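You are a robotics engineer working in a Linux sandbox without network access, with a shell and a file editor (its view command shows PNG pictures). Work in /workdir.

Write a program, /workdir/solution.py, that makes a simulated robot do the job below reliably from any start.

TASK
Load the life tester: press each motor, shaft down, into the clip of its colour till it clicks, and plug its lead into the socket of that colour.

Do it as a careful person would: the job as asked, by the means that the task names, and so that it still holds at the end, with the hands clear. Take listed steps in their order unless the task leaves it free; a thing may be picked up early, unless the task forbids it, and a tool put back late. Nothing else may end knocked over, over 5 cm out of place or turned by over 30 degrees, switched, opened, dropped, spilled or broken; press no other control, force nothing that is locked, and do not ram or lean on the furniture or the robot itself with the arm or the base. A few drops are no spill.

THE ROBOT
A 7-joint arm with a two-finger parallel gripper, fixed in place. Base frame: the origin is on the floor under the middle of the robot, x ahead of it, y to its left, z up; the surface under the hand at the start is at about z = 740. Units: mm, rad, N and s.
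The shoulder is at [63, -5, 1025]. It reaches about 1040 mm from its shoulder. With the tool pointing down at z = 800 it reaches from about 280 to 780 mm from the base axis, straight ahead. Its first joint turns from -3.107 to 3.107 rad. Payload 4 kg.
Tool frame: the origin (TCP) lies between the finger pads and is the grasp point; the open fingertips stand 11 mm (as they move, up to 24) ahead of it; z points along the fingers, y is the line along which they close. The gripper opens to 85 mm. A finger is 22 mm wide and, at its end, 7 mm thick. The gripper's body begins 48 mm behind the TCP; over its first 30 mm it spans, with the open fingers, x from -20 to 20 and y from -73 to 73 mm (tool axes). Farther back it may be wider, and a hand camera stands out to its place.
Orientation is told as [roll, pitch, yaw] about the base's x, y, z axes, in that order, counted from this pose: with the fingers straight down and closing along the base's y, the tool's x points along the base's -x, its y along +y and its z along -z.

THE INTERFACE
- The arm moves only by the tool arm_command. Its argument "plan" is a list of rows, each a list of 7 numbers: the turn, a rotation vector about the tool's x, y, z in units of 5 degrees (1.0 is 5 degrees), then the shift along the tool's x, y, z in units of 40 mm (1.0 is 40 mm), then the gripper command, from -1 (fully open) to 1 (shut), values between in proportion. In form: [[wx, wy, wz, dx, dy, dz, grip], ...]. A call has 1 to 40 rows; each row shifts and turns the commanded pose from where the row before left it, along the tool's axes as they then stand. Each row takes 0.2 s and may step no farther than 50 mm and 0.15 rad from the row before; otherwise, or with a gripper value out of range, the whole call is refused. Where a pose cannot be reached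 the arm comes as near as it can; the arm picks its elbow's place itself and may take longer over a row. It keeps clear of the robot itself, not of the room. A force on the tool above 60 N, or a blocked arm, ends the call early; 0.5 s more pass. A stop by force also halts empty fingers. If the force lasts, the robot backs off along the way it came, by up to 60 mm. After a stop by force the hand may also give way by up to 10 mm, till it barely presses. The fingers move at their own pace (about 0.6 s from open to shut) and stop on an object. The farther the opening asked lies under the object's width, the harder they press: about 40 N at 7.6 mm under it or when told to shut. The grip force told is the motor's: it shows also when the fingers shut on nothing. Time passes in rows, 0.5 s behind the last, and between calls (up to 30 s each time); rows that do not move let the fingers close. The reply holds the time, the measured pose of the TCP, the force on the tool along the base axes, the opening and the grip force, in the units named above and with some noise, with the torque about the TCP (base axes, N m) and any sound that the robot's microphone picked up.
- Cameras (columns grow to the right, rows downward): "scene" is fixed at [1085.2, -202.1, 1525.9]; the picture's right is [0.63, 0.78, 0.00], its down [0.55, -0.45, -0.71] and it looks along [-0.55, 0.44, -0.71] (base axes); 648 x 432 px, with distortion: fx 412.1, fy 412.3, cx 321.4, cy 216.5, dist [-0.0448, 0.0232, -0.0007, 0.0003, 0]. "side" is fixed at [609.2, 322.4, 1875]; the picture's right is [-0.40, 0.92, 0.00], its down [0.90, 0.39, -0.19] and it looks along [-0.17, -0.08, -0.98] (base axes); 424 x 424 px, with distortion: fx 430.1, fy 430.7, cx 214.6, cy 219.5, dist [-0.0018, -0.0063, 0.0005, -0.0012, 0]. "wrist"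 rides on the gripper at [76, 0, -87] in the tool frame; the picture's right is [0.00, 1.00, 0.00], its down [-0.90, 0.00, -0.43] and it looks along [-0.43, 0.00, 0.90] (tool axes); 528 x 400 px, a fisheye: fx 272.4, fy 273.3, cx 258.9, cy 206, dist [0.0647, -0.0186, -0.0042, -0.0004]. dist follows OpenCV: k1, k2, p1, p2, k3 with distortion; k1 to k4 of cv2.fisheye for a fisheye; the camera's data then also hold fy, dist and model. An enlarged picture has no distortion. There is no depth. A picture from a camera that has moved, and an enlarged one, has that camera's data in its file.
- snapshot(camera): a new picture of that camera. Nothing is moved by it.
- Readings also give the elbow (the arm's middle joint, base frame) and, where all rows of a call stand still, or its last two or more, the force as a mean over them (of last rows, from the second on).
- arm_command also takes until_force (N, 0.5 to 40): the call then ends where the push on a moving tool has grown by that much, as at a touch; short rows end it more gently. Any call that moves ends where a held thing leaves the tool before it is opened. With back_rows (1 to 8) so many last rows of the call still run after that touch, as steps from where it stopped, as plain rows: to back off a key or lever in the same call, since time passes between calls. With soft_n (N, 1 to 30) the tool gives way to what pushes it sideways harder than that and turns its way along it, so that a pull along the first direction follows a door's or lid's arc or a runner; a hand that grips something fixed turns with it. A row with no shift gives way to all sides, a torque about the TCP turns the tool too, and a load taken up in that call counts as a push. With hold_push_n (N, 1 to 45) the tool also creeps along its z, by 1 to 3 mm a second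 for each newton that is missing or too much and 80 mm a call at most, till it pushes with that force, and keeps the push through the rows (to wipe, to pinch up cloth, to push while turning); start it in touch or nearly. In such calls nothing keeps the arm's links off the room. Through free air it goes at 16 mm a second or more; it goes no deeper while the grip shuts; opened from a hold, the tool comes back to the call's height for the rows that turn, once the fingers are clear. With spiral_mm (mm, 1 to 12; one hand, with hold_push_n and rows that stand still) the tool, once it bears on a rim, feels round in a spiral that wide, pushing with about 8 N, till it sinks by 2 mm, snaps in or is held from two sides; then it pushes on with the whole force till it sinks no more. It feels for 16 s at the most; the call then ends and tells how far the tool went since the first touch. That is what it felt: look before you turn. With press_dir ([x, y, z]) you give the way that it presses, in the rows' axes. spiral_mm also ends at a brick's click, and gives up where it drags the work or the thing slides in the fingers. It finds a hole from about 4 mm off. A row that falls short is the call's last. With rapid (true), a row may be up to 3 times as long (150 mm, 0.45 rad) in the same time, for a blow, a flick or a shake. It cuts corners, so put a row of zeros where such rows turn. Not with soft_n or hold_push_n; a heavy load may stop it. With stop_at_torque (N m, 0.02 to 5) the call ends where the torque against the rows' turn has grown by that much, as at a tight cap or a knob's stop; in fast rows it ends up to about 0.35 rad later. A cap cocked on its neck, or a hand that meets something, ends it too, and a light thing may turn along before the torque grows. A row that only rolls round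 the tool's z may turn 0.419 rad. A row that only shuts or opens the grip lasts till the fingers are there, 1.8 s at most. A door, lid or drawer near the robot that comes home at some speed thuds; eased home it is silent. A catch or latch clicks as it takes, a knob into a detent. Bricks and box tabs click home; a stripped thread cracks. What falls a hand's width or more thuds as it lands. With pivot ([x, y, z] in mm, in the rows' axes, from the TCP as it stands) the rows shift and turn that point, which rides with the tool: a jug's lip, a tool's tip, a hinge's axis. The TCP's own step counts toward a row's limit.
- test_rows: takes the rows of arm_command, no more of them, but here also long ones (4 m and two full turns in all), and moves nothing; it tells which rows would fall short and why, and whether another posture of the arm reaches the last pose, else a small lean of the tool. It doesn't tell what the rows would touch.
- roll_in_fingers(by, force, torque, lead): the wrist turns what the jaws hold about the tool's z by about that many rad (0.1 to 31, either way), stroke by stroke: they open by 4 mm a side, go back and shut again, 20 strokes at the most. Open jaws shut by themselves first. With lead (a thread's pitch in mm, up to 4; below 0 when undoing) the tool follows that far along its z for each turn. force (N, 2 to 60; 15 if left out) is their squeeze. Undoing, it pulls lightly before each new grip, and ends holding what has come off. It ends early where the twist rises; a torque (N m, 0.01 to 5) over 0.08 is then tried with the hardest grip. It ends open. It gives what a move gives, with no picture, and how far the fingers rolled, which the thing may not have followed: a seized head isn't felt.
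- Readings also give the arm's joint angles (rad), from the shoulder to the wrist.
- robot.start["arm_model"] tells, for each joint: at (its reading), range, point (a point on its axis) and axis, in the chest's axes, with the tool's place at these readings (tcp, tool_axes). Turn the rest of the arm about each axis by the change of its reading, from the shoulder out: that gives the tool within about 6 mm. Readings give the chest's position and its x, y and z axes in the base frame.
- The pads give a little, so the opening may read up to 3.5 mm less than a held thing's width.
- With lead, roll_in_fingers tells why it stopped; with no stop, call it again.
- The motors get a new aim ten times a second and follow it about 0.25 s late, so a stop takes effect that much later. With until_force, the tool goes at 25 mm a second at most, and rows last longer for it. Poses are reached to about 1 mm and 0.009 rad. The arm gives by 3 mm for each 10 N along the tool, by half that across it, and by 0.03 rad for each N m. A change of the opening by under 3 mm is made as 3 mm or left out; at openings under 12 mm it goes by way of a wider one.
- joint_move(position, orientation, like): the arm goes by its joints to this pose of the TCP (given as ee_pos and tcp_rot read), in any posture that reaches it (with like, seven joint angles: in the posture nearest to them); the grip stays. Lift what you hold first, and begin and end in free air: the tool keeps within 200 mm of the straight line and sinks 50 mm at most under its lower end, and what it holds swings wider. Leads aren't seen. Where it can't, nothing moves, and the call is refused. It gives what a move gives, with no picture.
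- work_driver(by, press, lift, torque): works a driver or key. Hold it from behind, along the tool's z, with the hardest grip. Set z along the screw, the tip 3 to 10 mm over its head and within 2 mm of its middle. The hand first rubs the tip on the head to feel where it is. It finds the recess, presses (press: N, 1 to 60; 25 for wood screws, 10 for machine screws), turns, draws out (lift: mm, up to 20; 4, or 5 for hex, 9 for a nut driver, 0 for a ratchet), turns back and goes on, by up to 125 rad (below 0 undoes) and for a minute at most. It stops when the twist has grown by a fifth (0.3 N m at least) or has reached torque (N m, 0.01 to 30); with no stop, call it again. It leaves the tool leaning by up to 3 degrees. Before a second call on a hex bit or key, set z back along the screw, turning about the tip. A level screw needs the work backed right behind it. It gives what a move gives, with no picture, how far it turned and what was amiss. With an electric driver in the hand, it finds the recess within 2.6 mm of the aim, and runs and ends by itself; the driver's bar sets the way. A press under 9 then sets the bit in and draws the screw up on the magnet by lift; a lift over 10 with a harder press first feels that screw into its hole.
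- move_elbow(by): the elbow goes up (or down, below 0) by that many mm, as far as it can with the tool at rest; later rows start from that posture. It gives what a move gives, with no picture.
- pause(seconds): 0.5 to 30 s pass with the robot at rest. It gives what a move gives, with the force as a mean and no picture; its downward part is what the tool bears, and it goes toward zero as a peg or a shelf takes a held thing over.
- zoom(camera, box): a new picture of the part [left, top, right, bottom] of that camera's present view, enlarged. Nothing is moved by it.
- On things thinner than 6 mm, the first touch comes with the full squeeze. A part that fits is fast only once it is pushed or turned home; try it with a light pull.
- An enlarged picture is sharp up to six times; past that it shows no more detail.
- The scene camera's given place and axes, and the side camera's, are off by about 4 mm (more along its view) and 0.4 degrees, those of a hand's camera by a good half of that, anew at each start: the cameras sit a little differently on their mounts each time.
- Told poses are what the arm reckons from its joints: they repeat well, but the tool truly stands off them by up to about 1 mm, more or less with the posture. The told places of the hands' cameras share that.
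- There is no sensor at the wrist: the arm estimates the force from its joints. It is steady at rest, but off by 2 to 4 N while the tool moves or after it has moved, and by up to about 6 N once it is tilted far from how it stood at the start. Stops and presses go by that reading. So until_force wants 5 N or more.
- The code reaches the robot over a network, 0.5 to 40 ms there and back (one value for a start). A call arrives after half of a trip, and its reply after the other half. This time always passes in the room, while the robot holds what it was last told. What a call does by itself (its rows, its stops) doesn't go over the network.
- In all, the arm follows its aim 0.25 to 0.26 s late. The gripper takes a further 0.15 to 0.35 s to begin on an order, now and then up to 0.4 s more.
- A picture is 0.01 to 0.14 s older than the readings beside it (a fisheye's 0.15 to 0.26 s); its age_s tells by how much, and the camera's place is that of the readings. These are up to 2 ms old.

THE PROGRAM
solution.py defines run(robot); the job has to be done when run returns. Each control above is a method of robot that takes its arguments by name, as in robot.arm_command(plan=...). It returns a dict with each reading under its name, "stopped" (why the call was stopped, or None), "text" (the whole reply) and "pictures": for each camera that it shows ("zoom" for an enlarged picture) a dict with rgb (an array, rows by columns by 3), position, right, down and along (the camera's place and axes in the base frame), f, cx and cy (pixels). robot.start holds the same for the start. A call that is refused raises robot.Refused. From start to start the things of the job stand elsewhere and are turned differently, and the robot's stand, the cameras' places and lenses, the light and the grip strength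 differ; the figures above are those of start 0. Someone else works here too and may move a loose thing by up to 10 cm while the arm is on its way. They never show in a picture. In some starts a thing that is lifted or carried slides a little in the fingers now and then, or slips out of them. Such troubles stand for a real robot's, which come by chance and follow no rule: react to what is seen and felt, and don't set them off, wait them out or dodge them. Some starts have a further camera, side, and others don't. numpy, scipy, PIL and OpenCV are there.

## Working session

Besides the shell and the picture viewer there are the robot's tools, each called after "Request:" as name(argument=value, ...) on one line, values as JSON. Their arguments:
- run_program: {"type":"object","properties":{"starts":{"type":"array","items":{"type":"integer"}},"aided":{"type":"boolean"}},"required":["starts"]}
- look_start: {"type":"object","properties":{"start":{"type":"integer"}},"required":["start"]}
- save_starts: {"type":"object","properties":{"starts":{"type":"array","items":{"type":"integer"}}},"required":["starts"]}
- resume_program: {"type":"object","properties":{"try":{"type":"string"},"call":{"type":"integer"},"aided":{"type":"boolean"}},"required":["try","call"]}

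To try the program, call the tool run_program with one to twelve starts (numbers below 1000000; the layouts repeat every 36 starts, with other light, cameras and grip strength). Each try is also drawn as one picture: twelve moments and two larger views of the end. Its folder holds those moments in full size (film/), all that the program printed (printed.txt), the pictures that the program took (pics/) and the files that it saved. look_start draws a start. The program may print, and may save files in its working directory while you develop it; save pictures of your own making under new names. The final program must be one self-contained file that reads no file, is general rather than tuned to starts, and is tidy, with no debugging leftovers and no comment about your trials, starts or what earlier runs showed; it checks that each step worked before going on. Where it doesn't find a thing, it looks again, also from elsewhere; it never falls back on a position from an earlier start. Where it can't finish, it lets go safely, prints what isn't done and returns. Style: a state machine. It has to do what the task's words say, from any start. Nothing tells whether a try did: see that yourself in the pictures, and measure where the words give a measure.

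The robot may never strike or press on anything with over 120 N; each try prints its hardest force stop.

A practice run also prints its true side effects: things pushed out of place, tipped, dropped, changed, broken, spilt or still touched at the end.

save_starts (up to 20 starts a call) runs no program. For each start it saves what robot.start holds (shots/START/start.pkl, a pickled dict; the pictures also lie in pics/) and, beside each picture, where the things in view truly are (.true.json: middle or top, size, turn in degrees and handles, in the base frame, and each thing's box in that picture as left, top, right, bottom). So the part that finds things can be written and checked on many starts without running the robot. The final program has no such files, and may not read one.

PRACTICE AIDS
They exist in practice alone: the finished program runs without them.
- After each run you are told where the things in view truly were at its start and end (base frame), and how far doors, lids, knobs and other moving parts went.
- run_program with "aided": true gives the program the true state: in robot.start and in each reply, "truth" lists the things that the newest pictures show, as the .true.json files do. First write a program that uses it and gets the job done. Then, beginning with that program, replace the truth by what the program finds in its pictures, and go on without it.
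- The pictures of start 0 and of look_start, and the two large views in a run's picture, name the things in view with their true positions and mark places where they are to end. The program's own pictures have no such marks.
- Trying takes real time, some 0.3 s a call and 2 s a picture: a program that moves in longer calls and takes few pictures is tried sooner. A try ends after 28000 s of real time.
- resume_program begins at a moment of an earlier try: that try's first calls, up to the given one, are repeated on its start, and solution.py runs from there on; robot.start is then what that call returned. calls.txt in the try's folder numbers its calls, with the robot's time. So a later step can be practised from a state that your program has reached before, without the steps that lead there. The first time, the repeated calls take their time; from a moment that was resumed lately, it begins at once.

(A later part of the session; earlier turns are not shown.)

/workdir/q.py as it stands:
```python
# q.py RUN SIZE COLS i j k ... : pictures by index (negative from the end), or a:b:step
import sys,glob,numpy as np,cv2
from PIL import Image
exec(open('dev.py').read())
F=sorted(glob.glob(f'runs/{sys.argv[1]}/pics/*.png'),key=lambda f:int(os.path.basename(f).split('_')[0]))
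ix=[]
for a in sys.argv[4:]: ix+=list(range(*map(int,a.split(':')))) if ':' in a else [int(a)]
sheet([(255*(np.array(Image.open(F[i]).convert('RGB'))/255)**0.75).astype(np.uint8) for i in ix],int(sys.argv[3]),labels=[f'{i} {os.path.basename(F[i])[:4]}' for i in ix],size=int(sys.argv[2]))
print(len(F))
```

View /workdir/tmp/a.png

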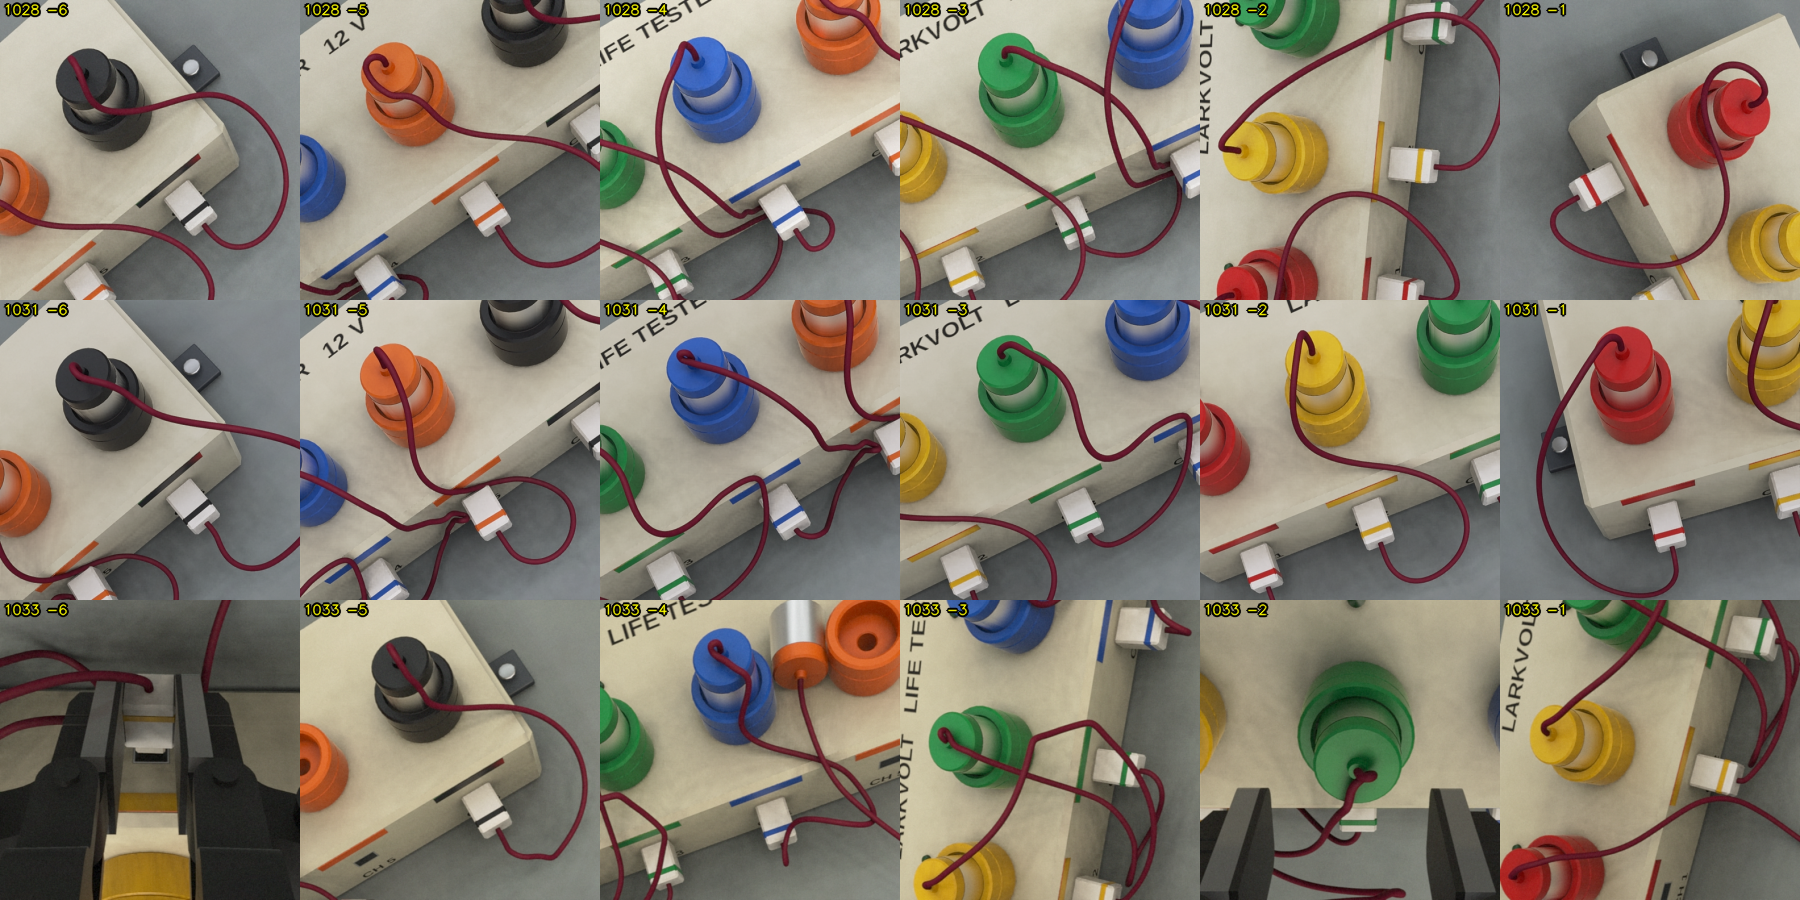

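```bash
cd /workdir && cat src/g_job*
```

```text
# ---------------------------------------------------------------- the job

Sighting = namedtuple("Sighting", "pose match view")
LOOSE, STANDING, SEATED, PLUGGED = range(4)
SURVEY = [(-170, -340), (-170, 0), (-170, 340), (70, 340), (70, -340), (190, 0), (220, 300), (220, -300)]
PLUG_PLACES = [(-140, 0), (-90, 130), (-90, -130), (40, 0), (40, 150), (40, -150), (160, 0)]
# Strokes of a plug along the tester's face that brush a lead off its socket: from and to, toward the done side and up.
STROKES = np.array([[(-36, 0), (27, 0)], [(0, 28), (0, -16)], [(36, 0), (-27, 0)]])
MOST_SETBACKS = 24
FLUSH = 1.2


class Channel:
    """How far the motor and the plug of one colour are, and what went wrong with them."""

    def __init__(self, colour):
        self.colour, self.stage, self.sightings = colour, LOOSE, []
        self.failed = Counter()
        self.setbacks = self.forgiven = self.shifts = self.stuck = self.brushings = self.retakes = self.other_side = 0
        self.twist, self.play, self.tethered, self.blocked = 0.0, 0.0, False, False
        self.last_place = self.pressed = self.inspected = None

    @property
    def motor(self):
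        """Where its loose motor most likely lies."""
        return self.sightings[0].pose if self.stage == LOOSE and self.sightings else None

    @property
    def side(self):
        """From which side to look: another one after each setback."""
        return (0, 1.1, -1.1)[self.setbacks % 3]

    @property
    def stalled(self):
        """How many rounds of setbacks it has had since a channel was last finished."""
        return (self.setbacks - self.forgiven) // 3

    def reach(self, stage):
        self.stage, self.shifts, self.sightings = stage, 0, []
        self.failed.clear()


class Job:
    """A state machine: each state is a method that gives the next one."""

    def __init__(self, robot):
        self.start, self.arm = robot.start, Arm(robot)
        self.channels = [Channel(colour) for colour in COLOURS]
        self.tester = self.relief = self.planner = None
        self.channel = self.shape = self.thing = self.plan = self.onward = self.held = None
        self.retreat = []

    # -------- helpers

    @property
    def colour(self):
        return self.channel.colour

    def at_stage(self, *stages):
        return [channel for channel in self.channels if channel.stage in stages]

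    def look(self, point, distance, field, **how):
        """Takes a picture, and notes the things and the loose motors in it."""
        view = self.arm.look(point, distance, field, **how)
        self.relief.note(view)
        for channel in self.at_stage(LOOSE):
            kept = [old for old in channel.sightings if not view.shows(motor_bulk(old.pose, 10)).all()]
            new = [Sighting(pose, match, view) for pose, match in find_motors(view, channel.colour)
                   if match > 0.27 and self.tester.on_bench(pose([13, 0, 0]), 5)]
            channel.sightings = sorted(kept + new, key=lambda sighting: -sighting.match)
        return view

    def make_room(self, own):
        lying = [motor_bulk(other.motor) for other in self.channels if other.motor and other is not self.channel]
        standing = [motor_bulk(self.tester.seated(other.colour)) for other in self.at_stage(STANDING, SEATED, PLUGGED)]
        plugs = [plug_bulk(self.tester.socket(other.colour)) for other in self.at_stage(PLUGGED) if other is not self.channel]
        self.relief.prepare(own, lying, standing + plugs)

    def hinders(self, other, channel):
        """Whether another motor lies where this channel's lead has to go."""
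        return (other is not channel and other.motor is not None and not other.stalled and other.shifts < 2
                and channel.stage == LOOSE and self.tester.in_lane(channel.colour, other.motor(grid((0, 27)))).any())

    def done_side(self):
        """The side of the present clip (1 for the tester's left) where leads are least in the way of later work."""
        y = self.tester.clips[self.colour]
        to_come = [self.tester.clips[other.colour] - y for other in self.at_stage(LOOSE, STANDING, SEATED)]
        return -np.sign(sum(1 / off for off in to_come if off))

    def doubt(self, channel):
        """A count that goes up whenever a motor or plug that was home may have come out."""
        return self.arm.pops + channel.setbacks // 3

    def doubtful(self, channel):
        return channel.stage >= SEATED and channel.pressed != self.doubt(channel)

    def holding(self):
        return self.arm.width > self.plan.grip.width - 4

    def can_follow(self, *path):
        """Whether the arm can go on along a path, with room for the hand at its end."""
        spare, _ = self.arm.joints.rate([[station_of(self.arm.aim, path[0][3]), *path]], self.arm.posture)
        room = self.relief.clearance(path[-1:], self.plan.grip.width)
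        dbg('  can', spare * 10, room)  #dbg
        return spare[0] > 0 and room[0] > -2

    def let_go(self, back=35):
        """Opens the fingers and draws them back."""
        self.arm.grip(self.plan.grip.opening)
        self.arm.move(drawn_back(self.arm.station, back), step=15)

    def setback(self, why):
        """Reports a failed step and counts it against the present colour."""
        print(f"{self.colour.capitalize()}: {why}.")
        dbg('SETBACK', self.colour, why, self.arm.width)  #dbg
        self.channel.setbacks += 1
        self.channel.stuck += self.channel.stage == SEATED
        return self.choose

    # -------- states: the tester

    def find_tester(self):
        arm, pictures = self.arm, self.start["pictures"]
        place = camera_place(View(pictures["wrist"], arm.tool(CAMERA)), arm.tool)
        arm.camera = CAMERA if place is None else place
        rows = [clip_row(View(picture)) for picture in pictures.values()]
        places = [rough_tester(row).p for row in sorted(filter(None, rows), key=lambda row: -len(row[1]))]
        places += [600 * level(bearing) + UP * (BENCH + RIM_HEIGHT) for bearing in (0, 0.5, -0.5, 1, -1)]
        while places and self.tester is None:
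            view = arm.look(places.pop(0), 380, 480, side=1.4)
            row = clip_row(view)
            if row and len(row[1]) < len(COLOURS):
                view = arm.look(rough_tester(row).p, 450, 640, side=1.0)
                row = clip_row(view)
            if row and len(row[1]) == len(COLOURS):
                self.tester = self.measure_tester(view, row)
        if self.tester is None:
            return None
        self.relief = Relief(self.tester)
        self.planner = Planner(arm.joints, self.tester, self.relief)
        side = 1 if wrap(heading_of(self.tester.pose.p) - self.tester.pose.heading) > -0.1 else -1
        self.channels.sort(key=lambda channel: -side * self.tester.clips[channel.colour])
        return self.survey

    def measure_tester(self, view, row):
        """Fits the clips in two opposite views, so that the camera's errors cancel, and reads the sockets' stripes."""
        pose, steps = rough_tester(row), np.arange(-8, 8.1)
        order = sorted(COLOURS, key=lambda colour: -pose.local(row[1][colour])[1])
        views, clips = [view, self.arm.look(pose.p, 380, 480, side=-1.4)], clips_shape(order, SLOTS)
        fits = [fit([v], clips, slide(v, clips, pose, grid(steps, steps))[0], (3, 3, 1, 0, 0, 0.02), (3, 2, 1, 0.7))
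                for v in views]
        dbg('tester', [(p.p, round(p.heading, 4), round(s, 2)) for p, s in fits])  #dbg
        good = [pose for pose, share in fits if share > 0.6]
        if not good:
            return None
        middle = np.mean([one.p[:2] for one in good], 0)
        pose = upright([*middle, BENCH + RIM_HEIGHT], heading_of(sum(one.R[:, 0] for one in good)))
        face = pose.nudged([FACE, 0, SOCKET_HEIGHT - RIM_HEIGHT, 0, 0, 0])
        view = self.arm.look(face.p, 420, 440, lean=0.6 * pose.R[:, 0])
        matches = [[slide(view, socket_shape(colour), face, grid([0], [y], steps / 2) @ pose.R.T)[1] for y in SLOTS]
                   for colour in order]
        dbg('sockets', np.array(matches).argmax(1), np.array(matches).max(1))  #dbg
        sockets = SLOTS[linear_sum_assignment(matches, maximize=True)[1]]
        return Tester(pose, dict(zip(order, SLOTS)), dict(zip(order, sockets)))

    def survey(self):
        for x, y in SURVEY[:5]:
            self.look(self.tester.pose([x, y, 10 - RIM_HEIGHT]), 420, 450)
        return self.choose

    def choose(self):
        """Finishes one channel after the other, along the row as far as the lanes before them are clear."""
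        def rank(channel):
            hindered = any(self.hinders(other, channel) for other in self.channels)
            hinders = any(self.hinders(channel, other) for other in self.channels)
            return channel.stalled, channel.stage == LOOSE, hindered, hindered and not hinders

        hopeful = [channel for channel in self.channels if channel.setbacks < MOST_SETBACKS]
        self.channel = next((one for one in hopeful if one.stage == STANDING or self.doubtful(one)), None)
        if self.channel:
            return self.turn_motor
        self.channel = channel = min((one for one in hopeful if one.stage != PLUGGED), key=rank, default=None)
        if channel is None:
            return self.inspect
        if channel.tethered:
            return self.retake_plug
        return self.find_motor if channel.stage == LOOSE else self.find_plug

    # -------- taking things up

    def hover(self, refind):
        """Goes over the thing as planned and gives where it is seen from there, if it is."""
        arm, plan, was = self.arm, self.plan, self.thing.pose
        dbg('plan', self.colour, len(plan.path), round(float(plan.cost), 1), np.array(plan.grip[1:]), 'turn', round(float(plan.path[-1][3] - plan.path[0][3]), 1), 'lean', round(float(wrap(plan.path[-1][3] - self.tester.pose.heading - np.pi)), 2))  #dbg
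        if not arm.go_over(plan.path[0], plan.posture):
            return None
        arm.opening = plan.grip.opening
        if not arm.move(shifted(plan.path[1], UP * 42), rest=2):
            return None
        seen, match = refind(arm.zoom(was([plan.grip.along, 0, 0]), 85), self.colour, was)
        dbg('hover', was.local(seen.p), round(seen.p[2], 1), 'pitch', round(-seen.R[2, 0], 2), 'roll', round(roll_of(seen), 2), round(match, 2))  #dbg
        return seen if match > 0.5 * self.thing.match else None

    def take(self, seen, play=None, stroke=None):
        """Grips the thing and tells whether it is held: square between the pads, if the play of its width is given."""
        arm, grip = self.arm, self.plan.grip
        grasp = seen and grasp_at(seen, grip)
        if grasp is None or steps_between(self.plan.path[1], station_of(pose_at(grasp), self.plan.path[1][3]), 25, 0.6) > 1:
            return False
        if stroke:
            arm.opening = WIDE_CAGE
            arm.adjust(stroke[0], step=6)
            *tipping, righted = arm.aims(*stroke[1:])
            arm.move(*tipping, step=1.5, rest=1, until_force=22)
            arm.grip(CAGE)
            arm.move(righted, step=1.5, angle=0.06, rest=1, until_force=22)
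        else:
            arm.adjust(shifted(grasp, UP * 28))
            arm.adjust(grasp, until_force=8)
        dbg('down', arm.tool.p - grasp[:3], arm.force)  #dbg
        if arm.tool.p[2] > grasp[2] + 2.5:
            return False
        self.held = arm.tool.inverse() * seen
        arm.grip(0)
        dbg('width', arm.width)  #dbg
        if play is None:
            return self.holding() and arm.width < grip.width + 13
        across = self.held.R[:, 1]
        square = Rot.align_vectors([[0, np.sign(across[1]), 0]], [across])[0].as_matrix()
        self.held = Pose(self.held.p * [1, 0, 1], square @ self.held.R)
        return abs(arm.width - grip.width) < play

    def missed(self):
        """The grip didn't take: lets go, and makes the next try a different one."""
        self.channel.failed.update([self.plan.grip[2:]] + ["direct"] * (self.arm.opening == 0 and self.holding()))
        self.arm.grip(self.plan.grip.opening)
        return self.setback("the grip didn't take")

    def see_held(self, view, least, most):
        """Finds the thing in the fingers anew; tells whether it is there with the pads reaching so far along it."""
        keep('held', (self.shape.paints, self.held.p, self.held.R))  #dbg
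        held = self.holding() and in_fingers(view, self.shape, self.held)
        self.held = held or self.held
        dbg('reach', held and round(pads_reach(held, self.plan.grip.width), 1))  #dbg
        return bool(held) and least < pads_reach(held, self.plan.grip.width) < most

    def set_down(self, station):
        """Lowers what is held till it touches or is there, and lets go."""
        for _ in range(3):
            height = self.arm.tool.p[2]
            if self.arm.move(station, step=10, until_force=8) or height - self.arm.tool.p[2] < 2:
                break
        self.channel.last_place = self.arm.tool(self.held.p)
        if self.channel.stage == LOOSE:
            self.channel.sightings = [Sighting(self.arm.tool * self.held, 0, None)]
        self.let_go()

    def dropped(self):
        """A carry was cut short: takes what is still held back to a free place and sets it down."""
        held = self.holding()
        if held:
            self.arm.move(*self.retreat[:-1], step=20, until_force=15)
        self.set_down(self.retreat[-1] if self.holding() else self.arm.station)
        return self.setback("the carry was given up" if held else "it slipped out of the fingers")

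    def moved_aside(self):
        """A thing was laid in the open. Where that keeps failing to help a plug, its motor is to be turned."""
        channel = self.channel
        del channel.failed["direct"]
        channel.shifts += 1
        if channel.stage == SEATED and channel.shifts > 2:
            channel.twist = 2.2
        return self.choose if channel.shifts < 2 else self.setback("it had to be moved aside again")

    # -------- states: motors

    def find_motor(self):
        channel = self.channel
        for _ in range(4):
            if not channel.sightings:
                break
            hint = channel.sightings.pop(0).pose([12, 0, 0])
            hint[2] = BENCH + MOTOR_RADIUS
            view = self.look(hint, 290, 210, side=channel.side)
            best = next((seen for seen in channel.sightings if seen.view is view), None)
            dbg('motor', self.colour, hint, best and (best.pose.p, round(best.match, 2)))  #dbg
            if best and best.match > 0.35 and np.linalg.norm(best.pose([12, 0, 0]) - hint) < 45:
                self.thing, self.shape, channel.last_place = best, motor_shape(self.colour), hint
                return self.plan_motor
            if not best:
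                self.look(hint, 420, 400)
        return self.search_motor

    def search_motor(self):
        self.channel.sightings = []
        places = [self.tester.pose([x, y, 10 - RIM_HEIGHT]) for x, y in SURVEY]
< truncated lines 299-418 >
... clip")
            if FORCE('unload', channel): channel.failed["press"] = 2  #dbg
            if FORCE('stuck', channel) if channel.stage == SEATED else 0: channel.stuck = 9  #dbg
            if channel.failed["press"] > 1 or channel.stuck > 8:
                self.held = arm.tool.inverse() * clip * stood(CAP_LOOSE)
                return self.unload_motor
            if channel.stage > STANDING and not arm.holds_fast():
                channel.reach(STANDING)
                self.setback("the motor has come loose")
            arm.adjust(end, stop_at_torque=0.8)
            arm.grip(plan.grip.opening)
            arm.adjust(start if left else above)
        channel.twist = 0.0
        return self.press_motor

    def press_motor(self):
        """Presses the motor home with the fingertips, its lead between them."""
        arm, channel = self.arm, self.channel
        channel.pressed = self.doubt(channel)
        if FORCE('nopress', channel): self.let_go(40); channel.reach(SEATED); return self.choose  #dbg
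        arm.listen()
        arm.grip(12.5)
        arm.push(-UP, 7)
        arm.move(shifted(arm.station, UP * 5))
        self.let_go(40)
        dbg('truth', TRUTH(self.colour + ' test'), arm.clicked)  #dbg
        if channel.stage == STANDING:
            if not arm.clicked:
                channel.failed["press"] += 1
                return self.setback("the motor didn't click")
            channel.reach(PLUGGED if channel.tethered else SEATED)
        return self.choose

    def unload_motor(self):
        """Pulls at a motor that gives no click, or whose plug can't be had: unless it is fast, it is laid down for a new try."""
        arm, channel, pops = self.arm, self.channel, self.arm.pops
        drawn = arm.move(shifted(arm.station, UP * 45), step=3, until_force=40) and self.holding()
        arm.pops, channel.stuck = max(pops, arm.pops - drawn), 0
        if not drawn:
            self.let_go()
            channel.reach(PLUGGED if channel.tethered else SEATED)
            channel.pressed = self.doubt(channel) if arm.pops == pops else None
            return self.choose
        channel.reach(LOOSE)
        before = shifted(arm.station, -110 * self.tester.pose.R[:, 0])
        self.retreat = [before, at_height(before, BENCH + 20)]
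        return self.dropped

    # -------- states: plugs

    def find_plug(self):
        """Looks round the motor for its plug; every other search also makes do with a poor match."""
        channel, clip = self.channel, self.tester.clip(self.colour)
        around = channel.last_place if channel.stage == LOOSE and channel.last_place is not None else clip.p
        for x, y in PLUG_PLACES:
            hint = Pose([*around[:2], BENCH + 6], clip.R)([x, y, 0])
            for _ in range(3):
                lean = 0.35 * level(heading_of(clip.p - hint) + channel.side)
                view = self.look(hint, 290, 200 + 30 * (channel.setbacks % 3), side=channel.side, lean=lean)
                if in_socket(view, self.colour, self.tester.socket(self.colour))[1] > 0.5:
                    return self.retake_plug
                found = (one for one in find_plugs(view, self.colour) if self.tester.on_bench(one[0]([BAND, 0, 0]), -8))
                pose, match = next(found, (None, 0))
                dbg('plug', self.colour, pose and (clip.local(pose.p), round(wrap(pose.heading - clip.heading - np.pi), 2), round(roll_of(pose), 2)), round(match, 2))  #dbg
                if match > 0.4 and np.linalg.norm(pose.p - hint) > 70:
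                    hint = pose.p
                elif match > (0.62, 0.42)[channel.failed["sought"] % 2]:
                    self.thing, self.shape = Sighting(pose, match, view), plug_shape(self.colour)
                    self.make_room(plug_bulk(pose, 3))
                    return self.hoist_motor if channel.stage == LOOSE else self.plan_plug
                else:
                    break
        channel.failed["sought"] += 1
        return self.setback("the plug isn't to be seen")

    def hoist_motor(self):
        """Lifts a motor by its plug, where the fingers can't get at it."""
        legs = self.planner.hoist_motor(self.thing.pose, self.channel.failed)
        if not legs:
            return self.drag_plug
        self.plan, self.onward = legs
        if not self.take(self.hover(refind_plug)):
            return self.missed
        return self.lay_motor if self.lift() else self.dropped

    def plan_plug(self):
        """Takes the plug by its narrow sides where that can be done, else in any way to lay it in the open."""
        channel, plug = self.channel, self.thing.pose
        direct = channel.failed["direct"] < 2 and self.planner.insert_plug(self.colour, plug, channel.failed, self.done_side())
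        self.plan = direct or self.planner.shift_plug(self.colour, plug, channel.failed)
        if FORCE('drag', channel): self.plan = None  #dbg
        if not self.plan:
            del channel.failed["direct"]
            return self.drag_plug
        seen, stroke = self.hover(refind_plug), None
        ends = grid((-25, PLUG_NOSE))
        if seen and self.thing.view and np.linalg.norm(seen(ends) - plug(ends), axis=1).max() > 12:
            self.thing = Sighting(seen, self.thing.match, None)
            self.make_room(np.vstack([plug_bulk(seen, 3), plug_bulk(plug, 3)]))
            return self.plan_plug
        if not direct:
            return self.shift_plug if self.take(seen) else self.missed
        if seen and abs(roll_of(seen)) > 0.4 and seen.p[2] < BENCH + 14 and -0.5 < seen.R[2, 0] < 0.3:
            seen, stroke = self.planner.roll_in(seen, self.plan.grip, channel.failed["roll"] % 2)
            channel.failed.update(roll=1, direct=0 if seen else 2)
            dbg('roll in', bool(seen))  #dbg
            if not seen:
                return self.plan_plug
        return self.carry_plug if self.take(seen, 0.9, stroke) else self.missed

    def drag_plug(self):
        """Drags a plug that leaves the fingers no room into the open, under their shut tips."""
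        arm, failed = self.arm, self.channel.failed
        self.plan = plan = self.planner.drag_plug(self.thing.pose, failed)
        if not (plan and arm.go_over(plan.path[0], plan.posture)):
            return self.setback("there is no way to take the plug")
        touch, end = plan.path[1:]
        failed.update([plan.grip[2:], "drag"])
        arm.grip(0)
        arm.move(shifted(touch, UP * 40), rest=1)
        arm.adjust(shifted(touch, -8 * UP), step=3, until_force=7)
        dbg('drag', np.array(plan.grip[2:5]), arm.tool.p - touch[:3], arm.force, TRUTH(self.colour + '-'))  #dbg
        if arm.tool.p[2] < touch[2] + 5:
            arm.move(shifted(arm.station, (end - touch)[:3]), step=4, hold_push_n=7)
            arm.aim = arm.tool
        dbg('dragged', arm.tool.p - touch[:3], arm.force, TRUTH(self.colour + '-'))  #dbg
        arm.move(shifted(arm.station, UP * 30))
        arm.grip(CAGE)
        return self.find_plug if failed["drag"] % 4 else self.setback("the plug doesn't come clear")

    def swing_plug(self):
        """Draws the plug off what it may lean on, lifts it, and turns it toward the tester."""
        arm, (grasp, clear, half, turned) = self.arm, self.plan.path[1:5]
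        self.retreat = [clear, at_height(clear, BENCH + 25)]
        if not arm.move(shifted(arm.station, (clear - grasp)[:3] * [0.2, 0.2, 0]), clear, until_force=8):
            return False
        self.retreat.insert(0, half)
        return arm.move(half, turned, step=15, rest=1)

    def shift_plug(self):
        if not self.swing_plug():
            return self.dropped
        self.set_down(self.plan.path[5])
        return self.moved_aside

    def carry_plug(self):
        if not self.swing_plug():
            return self.dropped
        self.retreat.insert(0, self.plan.path[4])
        return self.insert_plug if self.arm.move(self.plan.path[5], until_force=8, rest=2) else self.dropped

    def brush_socket(self, view, socket, at):
        """Sweeps the plug along the tester's face, from one side after another, while a lead is in the way."""
        arm, channel = self.arm, self.channel
        for _ in STROKES:
            if not (channel.blocked or lead_before(view, socket)):
                break
            first, last = STROKES[channel.brushings % len(STROKES)] * [self.done_side() or 1, 1]
            dbg('detour', first)  #dbg
            channel.blocked, channel.brushings = False, channel.brushings + 1
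            sweep = arm.aims(at(-40), at(-40, *first), at(-9.7, *first), at(-9.7, *last), at(-11, *last), at(-11))
            if not arm.move(*sweep, step=8, rest=1, until_force=8):
                arm.move(shifted(arm.station, -3 * socket.R[:, 0]), sweep[-1], step=8, rest=1)
            view = arm.zoom(socket([-12, 0, 3]), 85)

    def insert_plug(self):
        arm, channel, socket = self.arm, self.channel, self.tester.socket(self.colour)
        way = socket.R[:, 0]
        for spiral in (0, 4, 7):
            view = arm.zoom(socket([-12, 0, 3]), 85)
            if not self.see_held(view, -13, -1.5):
                break
            seen, _ = fit([view], socket_shape(self.colour), socket, (1, 1.5, 0.2, 0, 0, 0.003), (3, 2, 1, 0.7))
            nose = self.held([PLUG_NOSE, 0, 0])
            dbg('insert', 'socket', socket.local(seen.p), round(_, 2), 'lead', lead_before(view, seen))  #dbg

            def at(x, y=0, z=0):
                return station_with(seen([x, y, z]), nose_level(self.held, socket.heading + np.pi), self.held.p)

            def depth():
                dbg('  entered', seen.local(arm.tool(nose)), arm.force)  #dbg
                return seen.local(arm.tool(nose))[0]

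            def straighten():
                arm.move(station_with(arm.tool(nose), at(0)[3:], nose), angle=0.03, rest=1)

            if not self.can_follow(at(-18), at(-12)):
                break
            arm.listen()
            arm.adjust(at(-18))
            self.brush_socket(view, seen, at)
            arm.adjust(at(-12))
            arm.move(shifted(arm.station, 14 * way), step=1.5, until_force=8)
            if (depth() < 1.5 or spiral) and not arm.clicked:
                arm.feel(way, spiral or 3)
                straighten()
            if depth() > 1:
                arm.push(way, 6)
                if not arm.clicked:
                    straighten()
                    arm.push(way, 6)
                if arm.clicked:
                    return self.plugged
                channel.blocked = True
                channel.failed["click"] += 1
                if channel.failed["click"] % 3 == 0:
                    return self.push_plug
            arm.move(at(-18), step=10, rest=2)
        return self.dropped

    def push_plug(self):
        """Pushes a plug that slides in the pads home from behind, its lead between the fingertips."""
        arm, socket = self.arm, self.tester.socket(self.colour)
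        way, grip = socket.R[:, 0], self.plan.grip._replace(along=-30, bite=8)
        arm.grip(22)
        if arm.move(grasp_at(socket, grip), step=4, until_force=8):
            arm.zoom(socket([-12, 0, 3]), 85)  #dbg
            arm.grip(6)
            if not arm.move(shifted(arm.station, 16 * way), step=1.5, until_force=8):
                arm.push(way, 6)
            arm.move(shifted(arm.station, -3 * way))
        if arm.clicked:
            return self.plugged
        self.let_go()
        return self.setback("the plug didn't click")

    def retake_plug(self):
        """Grips a plug in its socket: to push it home once more, or to draw it out if that failed or its motor is loose."""
        arm, channel, socket = self.arm, self.channel, self.tester.socket(self.colour)
        self.thing, self.shape, channel.tethered = Sighting(socket, 0.75, None), plug_shape(self.colour), False
        self.make_room(plug_bulk(socket, 12))
        self.plan = self.planner.insert_plug(self.colour, socket, channel.failed, 0)
        if not self.plan:
            return self.setback("there is no way to take the plug")
        if not self.take(self.hover(in_socket)):
            return self.missed
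        channel.retakes += 1
        if channel.stage == SEATED and channel.retakes % 2:
            arm.listen()
            arm.push(socket.R[:, 0], 6)
            return self.plugged
        self.retreat, pops = [self.plan.path[4], at_height(self.plan.path[4], BENCH + 25)], arm.pops
        drawn = arm.move(shifted(arm.station, -22 * socket.R[:, 0]), step=2, until_force=40, rest=2)
        arm.pops, channel.blocked = max(pops, arm.pops - 1), True
        return self.insert_plug if drawn and channel.stage == SEATED else self.dropped

    def plugged(self):
        self.let_go()
        dbg('truth', TRUTH(self.colour + '-'), self.arm.pops)  #dbg
        self.channel.reach(PLUGGED)
        self.channel.tethered, self.channel.stuck = True, 0
        for channel in self.channels:
            channel.forgiven, channel.inspected = channel.setbacks, None
        return self.choose

    # -------- states: the end

    def inspect(self):
        """Looks at each finished channel, and takes up what has worked loose."""
        self.channel = channel = next((one for one in self.at_stage(PLUGGED) if one.inspected != self.doubt(one)), None)
        if channel is None:
            self.arm.rise()
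            return None
        clip, socket = self.tester.clip(self.colour), self.tester.socket(self.colour)
        for side in (0, 1.1, -1.1):
            view = self.arm.look(socket([10, 0, 25]), 250, 130, side=side, lean=0.6 * clip.R[:, 0])
            seen, motor_match = in_clip(view, self.colour, clip)
            channel.play = plug_play(view, self.colour, Pose(socket.p + seen.p - clip.p, socket.R))
            dbg('seen', self.colour, round(motor_match, 2), round(channel.play, 1))  #dbg
            if FORCE('gap', channel): channel.reach(SEATED); return self.setback("plug out")  #dbg
            if FORCE('gap2', channel): channel.reach(SEATED); return self.setback("plug out")  #dbg
            if FORCE('pull', channel): motor_match = 0  #dbg
            if channel.play < (FLUSH if channel.retakes < 3 else 4.5):
                break
        else:
            channel.reach(SEATED)
            return self.setback("the plug isn't flush in its socket")
        channel.inspected = self.doubt(channel)
        return self.turn_motor if motor_match < 0.55 else self.choose


def run(robot):
    job = Job(robot)
    state = job.find_tester
    while state:
        dbg('>', state.__name__)  #dbg
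        state = state()
    for channel in job.channels:
        if channel.stage < SEATED:
            print(f"Not done: the {channel.colour} motor is not home in its clip.")
        if channel.stage < PLUGGED:
            print(f"Not done: the {channel.colour} lead is not plugged in.")
        elif channel.play >= FLUSH:
            print(f"The {channel.colour} plug is in its socket, but doesn't sit flush.")
```

```bash
cd /workdir && sed -n 296,422p src/g_job.py | grep -v '#dbg'; python q.py 050_start1033 300 6 14:50:1
```

```text
    def search_motor(self):
        self.channel.sightings = []
        places = [self.tester.pose([x, y, 10 - RIM_HEIGHT]) for x, y in SURVEY]
        for place in sorted(places, key=lambda p: np.linalg.norm(p - self.arm.tool.p)):
            self.look(place, 420, 450, side=self.channel.side)
            if any(seen.match > 0.36 for seen in self.channel.sightings):
                self.channel.failed["search"] += 1
                if self.channel.failed["search"] % 3:
                    return self.find_motor
                break
        self.setback("the motor isn't to be seen")
        return self.find_plug

    def plan_motor(self):
        """Takes a motor by its cap where that can be done, else in any way to lay it in the open.

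        One that a lead lies across is lifted by its plug, which undoes the loop.
        """
        channel, motor = self.channel, self.thing.pose
        channel.failed["across"] += lead_across(self.thing.view, motor)
        if lead_across(self.thing.view, motor) and channel.failed["across"] % 3:
            return self.find_plug
        self.make_room(motor_bulk(motor, 1.5))
        deadlock = any(self.hinders(o, channel) for o in self.channels) and any(self.hinders(channel, o) for o in self.channels)
        direct = self.thing.match > 0.5 - 0.07 * channel.shifts and abs(motor.R[2, 0]) < 0.2
        direct = direct and not channel.failed["direct"] and not deadlock
        waiting = [other.colour for other in self.at_stage(LOOSE) if other is not channel] * deadlock
        direct = direct and self.planner.stand_motor(self.colour, motor, channel.failed, self.done_side() + 2 * channel.other_side)
        legs = direct or self.planner.shift_motor(motor, channel.failed, waiting)
        channel.failed["grasp"] += 1
        if not legs or channel.failed["grasp"] % 4 == 0:
            return self.find_plug
        self.plan, self.onward = legs
        if not self.take(self.hover(refind_motor), 1.2 if direct else None):
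            return self.missed
        return (self.carry_motor if direct else self.lay_motor) if self.lift() else self.dropped

    def lift(self):
        """Lifts what is held till its lead hangs free, and brings it to where the second leg begins."""
        arm, path = self.arm, self.plan.path
        self.retreat = [path[2], path[1]]
        return (arm.move(*path[2:4], until_force=10) and arm.move(path[4])
                and arm.travel(self.onward.path[0], self.onward.posture) and arm.stay(5) and self.holding())

    def lay_motor(self):
        path = self.onward.path
        self.retreat = path[2:]
        if not self.arm.move(*path[1:3], step=20, rest=1):
            return self.dropped
        self.set_down(path[3])
        return self.moved_aside

    def carry_motor(self):
        arm, path = self.arm, self.onward.path
        self.retreat = [path[2], at_height(path[2], BENCH + 20)]
        if not arm.move(*path[1:3], step=15):
            return self.dropped
        self.retreat.insert(0, path[3])
        return self.stand_motor if arm.move(path[3]) and arm.move(path[4], until_force=10, rest=2) else self.dropped

    def stand_motor(self):
        """Sets the motor into its clip's mouth."""
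        arm, channel, clip = self.arm, self.channel, self.tester.clip(self.colour)
        for spiral in (4, 6, 9):
            view = arm.zoom(clip.p + UP * 20, 100)
            if not self.see_held(view, 4, 19):
                break
            seen, _ = fit([view], clips_shape([self.colour], [0]), clip, (1, 1, 0.7, 0, 0, 0), (3, 2, 1, 0.7))

            def sunk():
                x, y, z = seen.local(arm.tool(self.held([MOTOR_BODY, 0, 0])))
                return arm.clicked or (np.hypot(x, y) < 4.5 and -10.5 < z < -3.5)

            angles = shaft_down(self.held, arm.station[3])
            over, mouth, home = (station_with(seen.p + UP * z, angles, self.held.p) for z in (48, MOTOR_BODY + 4, CAP_LOOSE))
            if not self.can_follow(over, home):
                break
            channel.twist = wrap(clip.heading - angles[0])
            channel.other_side = -np.sign(channel.twist)
            arm.listen()
            arm.adjust(over, until_force=10)
            if arm.adjust(mouth, until_force=10):
                arm.move(shifted(arm.station, -17 * UP), step=1.5, until_force=8)
            if not sunk() and lead_under(view, view.tool * self.held) and channel.failed["lead"] < 2:
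                channel.failed["lead"] += 1
                break
            if not sunk() and self.holding():
                arm.feel(-UP, spiral)
            if sunk() and self.holding():
                self.let_go(55)
                channel.last_place = clip.p
                channel.reach(SEATED if arm.clicked else STANDING)
                return self.turn_motor
            arm.move(over, until_force=15, rest=2)
        return self.dropped

    def turn_motor(self):
        """Takes the standing motor from above and turns the twist out of its lead."""
        arm, channel, clip = self.arm, self.channel, self.tester.clip(self.colour)
        strokes = max(int(np.ceil(abs(channel.twist) / 1.15)), 1)
        self.plan = plan = self.planner.turn_motor(self.colour, channel.twist / strokes)
        if not (plan and arm.go_over(plan.path[0], plan.posture)):
            return self.setback("the clip is out of reach")
        arm.opening = plan.grip.opening
        arm.move(shifted(plan.path[1], UP * 38), rest=2)
        clip, _ = in_clip(arm.zoom(clip.p + UP * 10, 85), self.colour, clip)
        start, end = (on_cap(clip, CAP_LOOSE, plan.grip, station[3]) for station in plan.path[1:3])
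        above = shifted(end, UP * (plan.grip.along + 5) + 7 * np.sign(plan.grip.tilt) * level(end[3]))
        arm.adjust(shifted(start, UP * 28))
        arm.adjust(start, until_force=8)
        for left in reversed(range(strokes)):
            arm.grip(0)
            if not self.holding():
                self.let_go()
                channel.reach(LOOSE)
                return self.setback("there is no motor in the clip")
            if channel.failed["press"] > 1 or channel.stuck > 8:
                self.held = arm.tool.inverse() * clip * stood(CAP_LOOSE)
427
```

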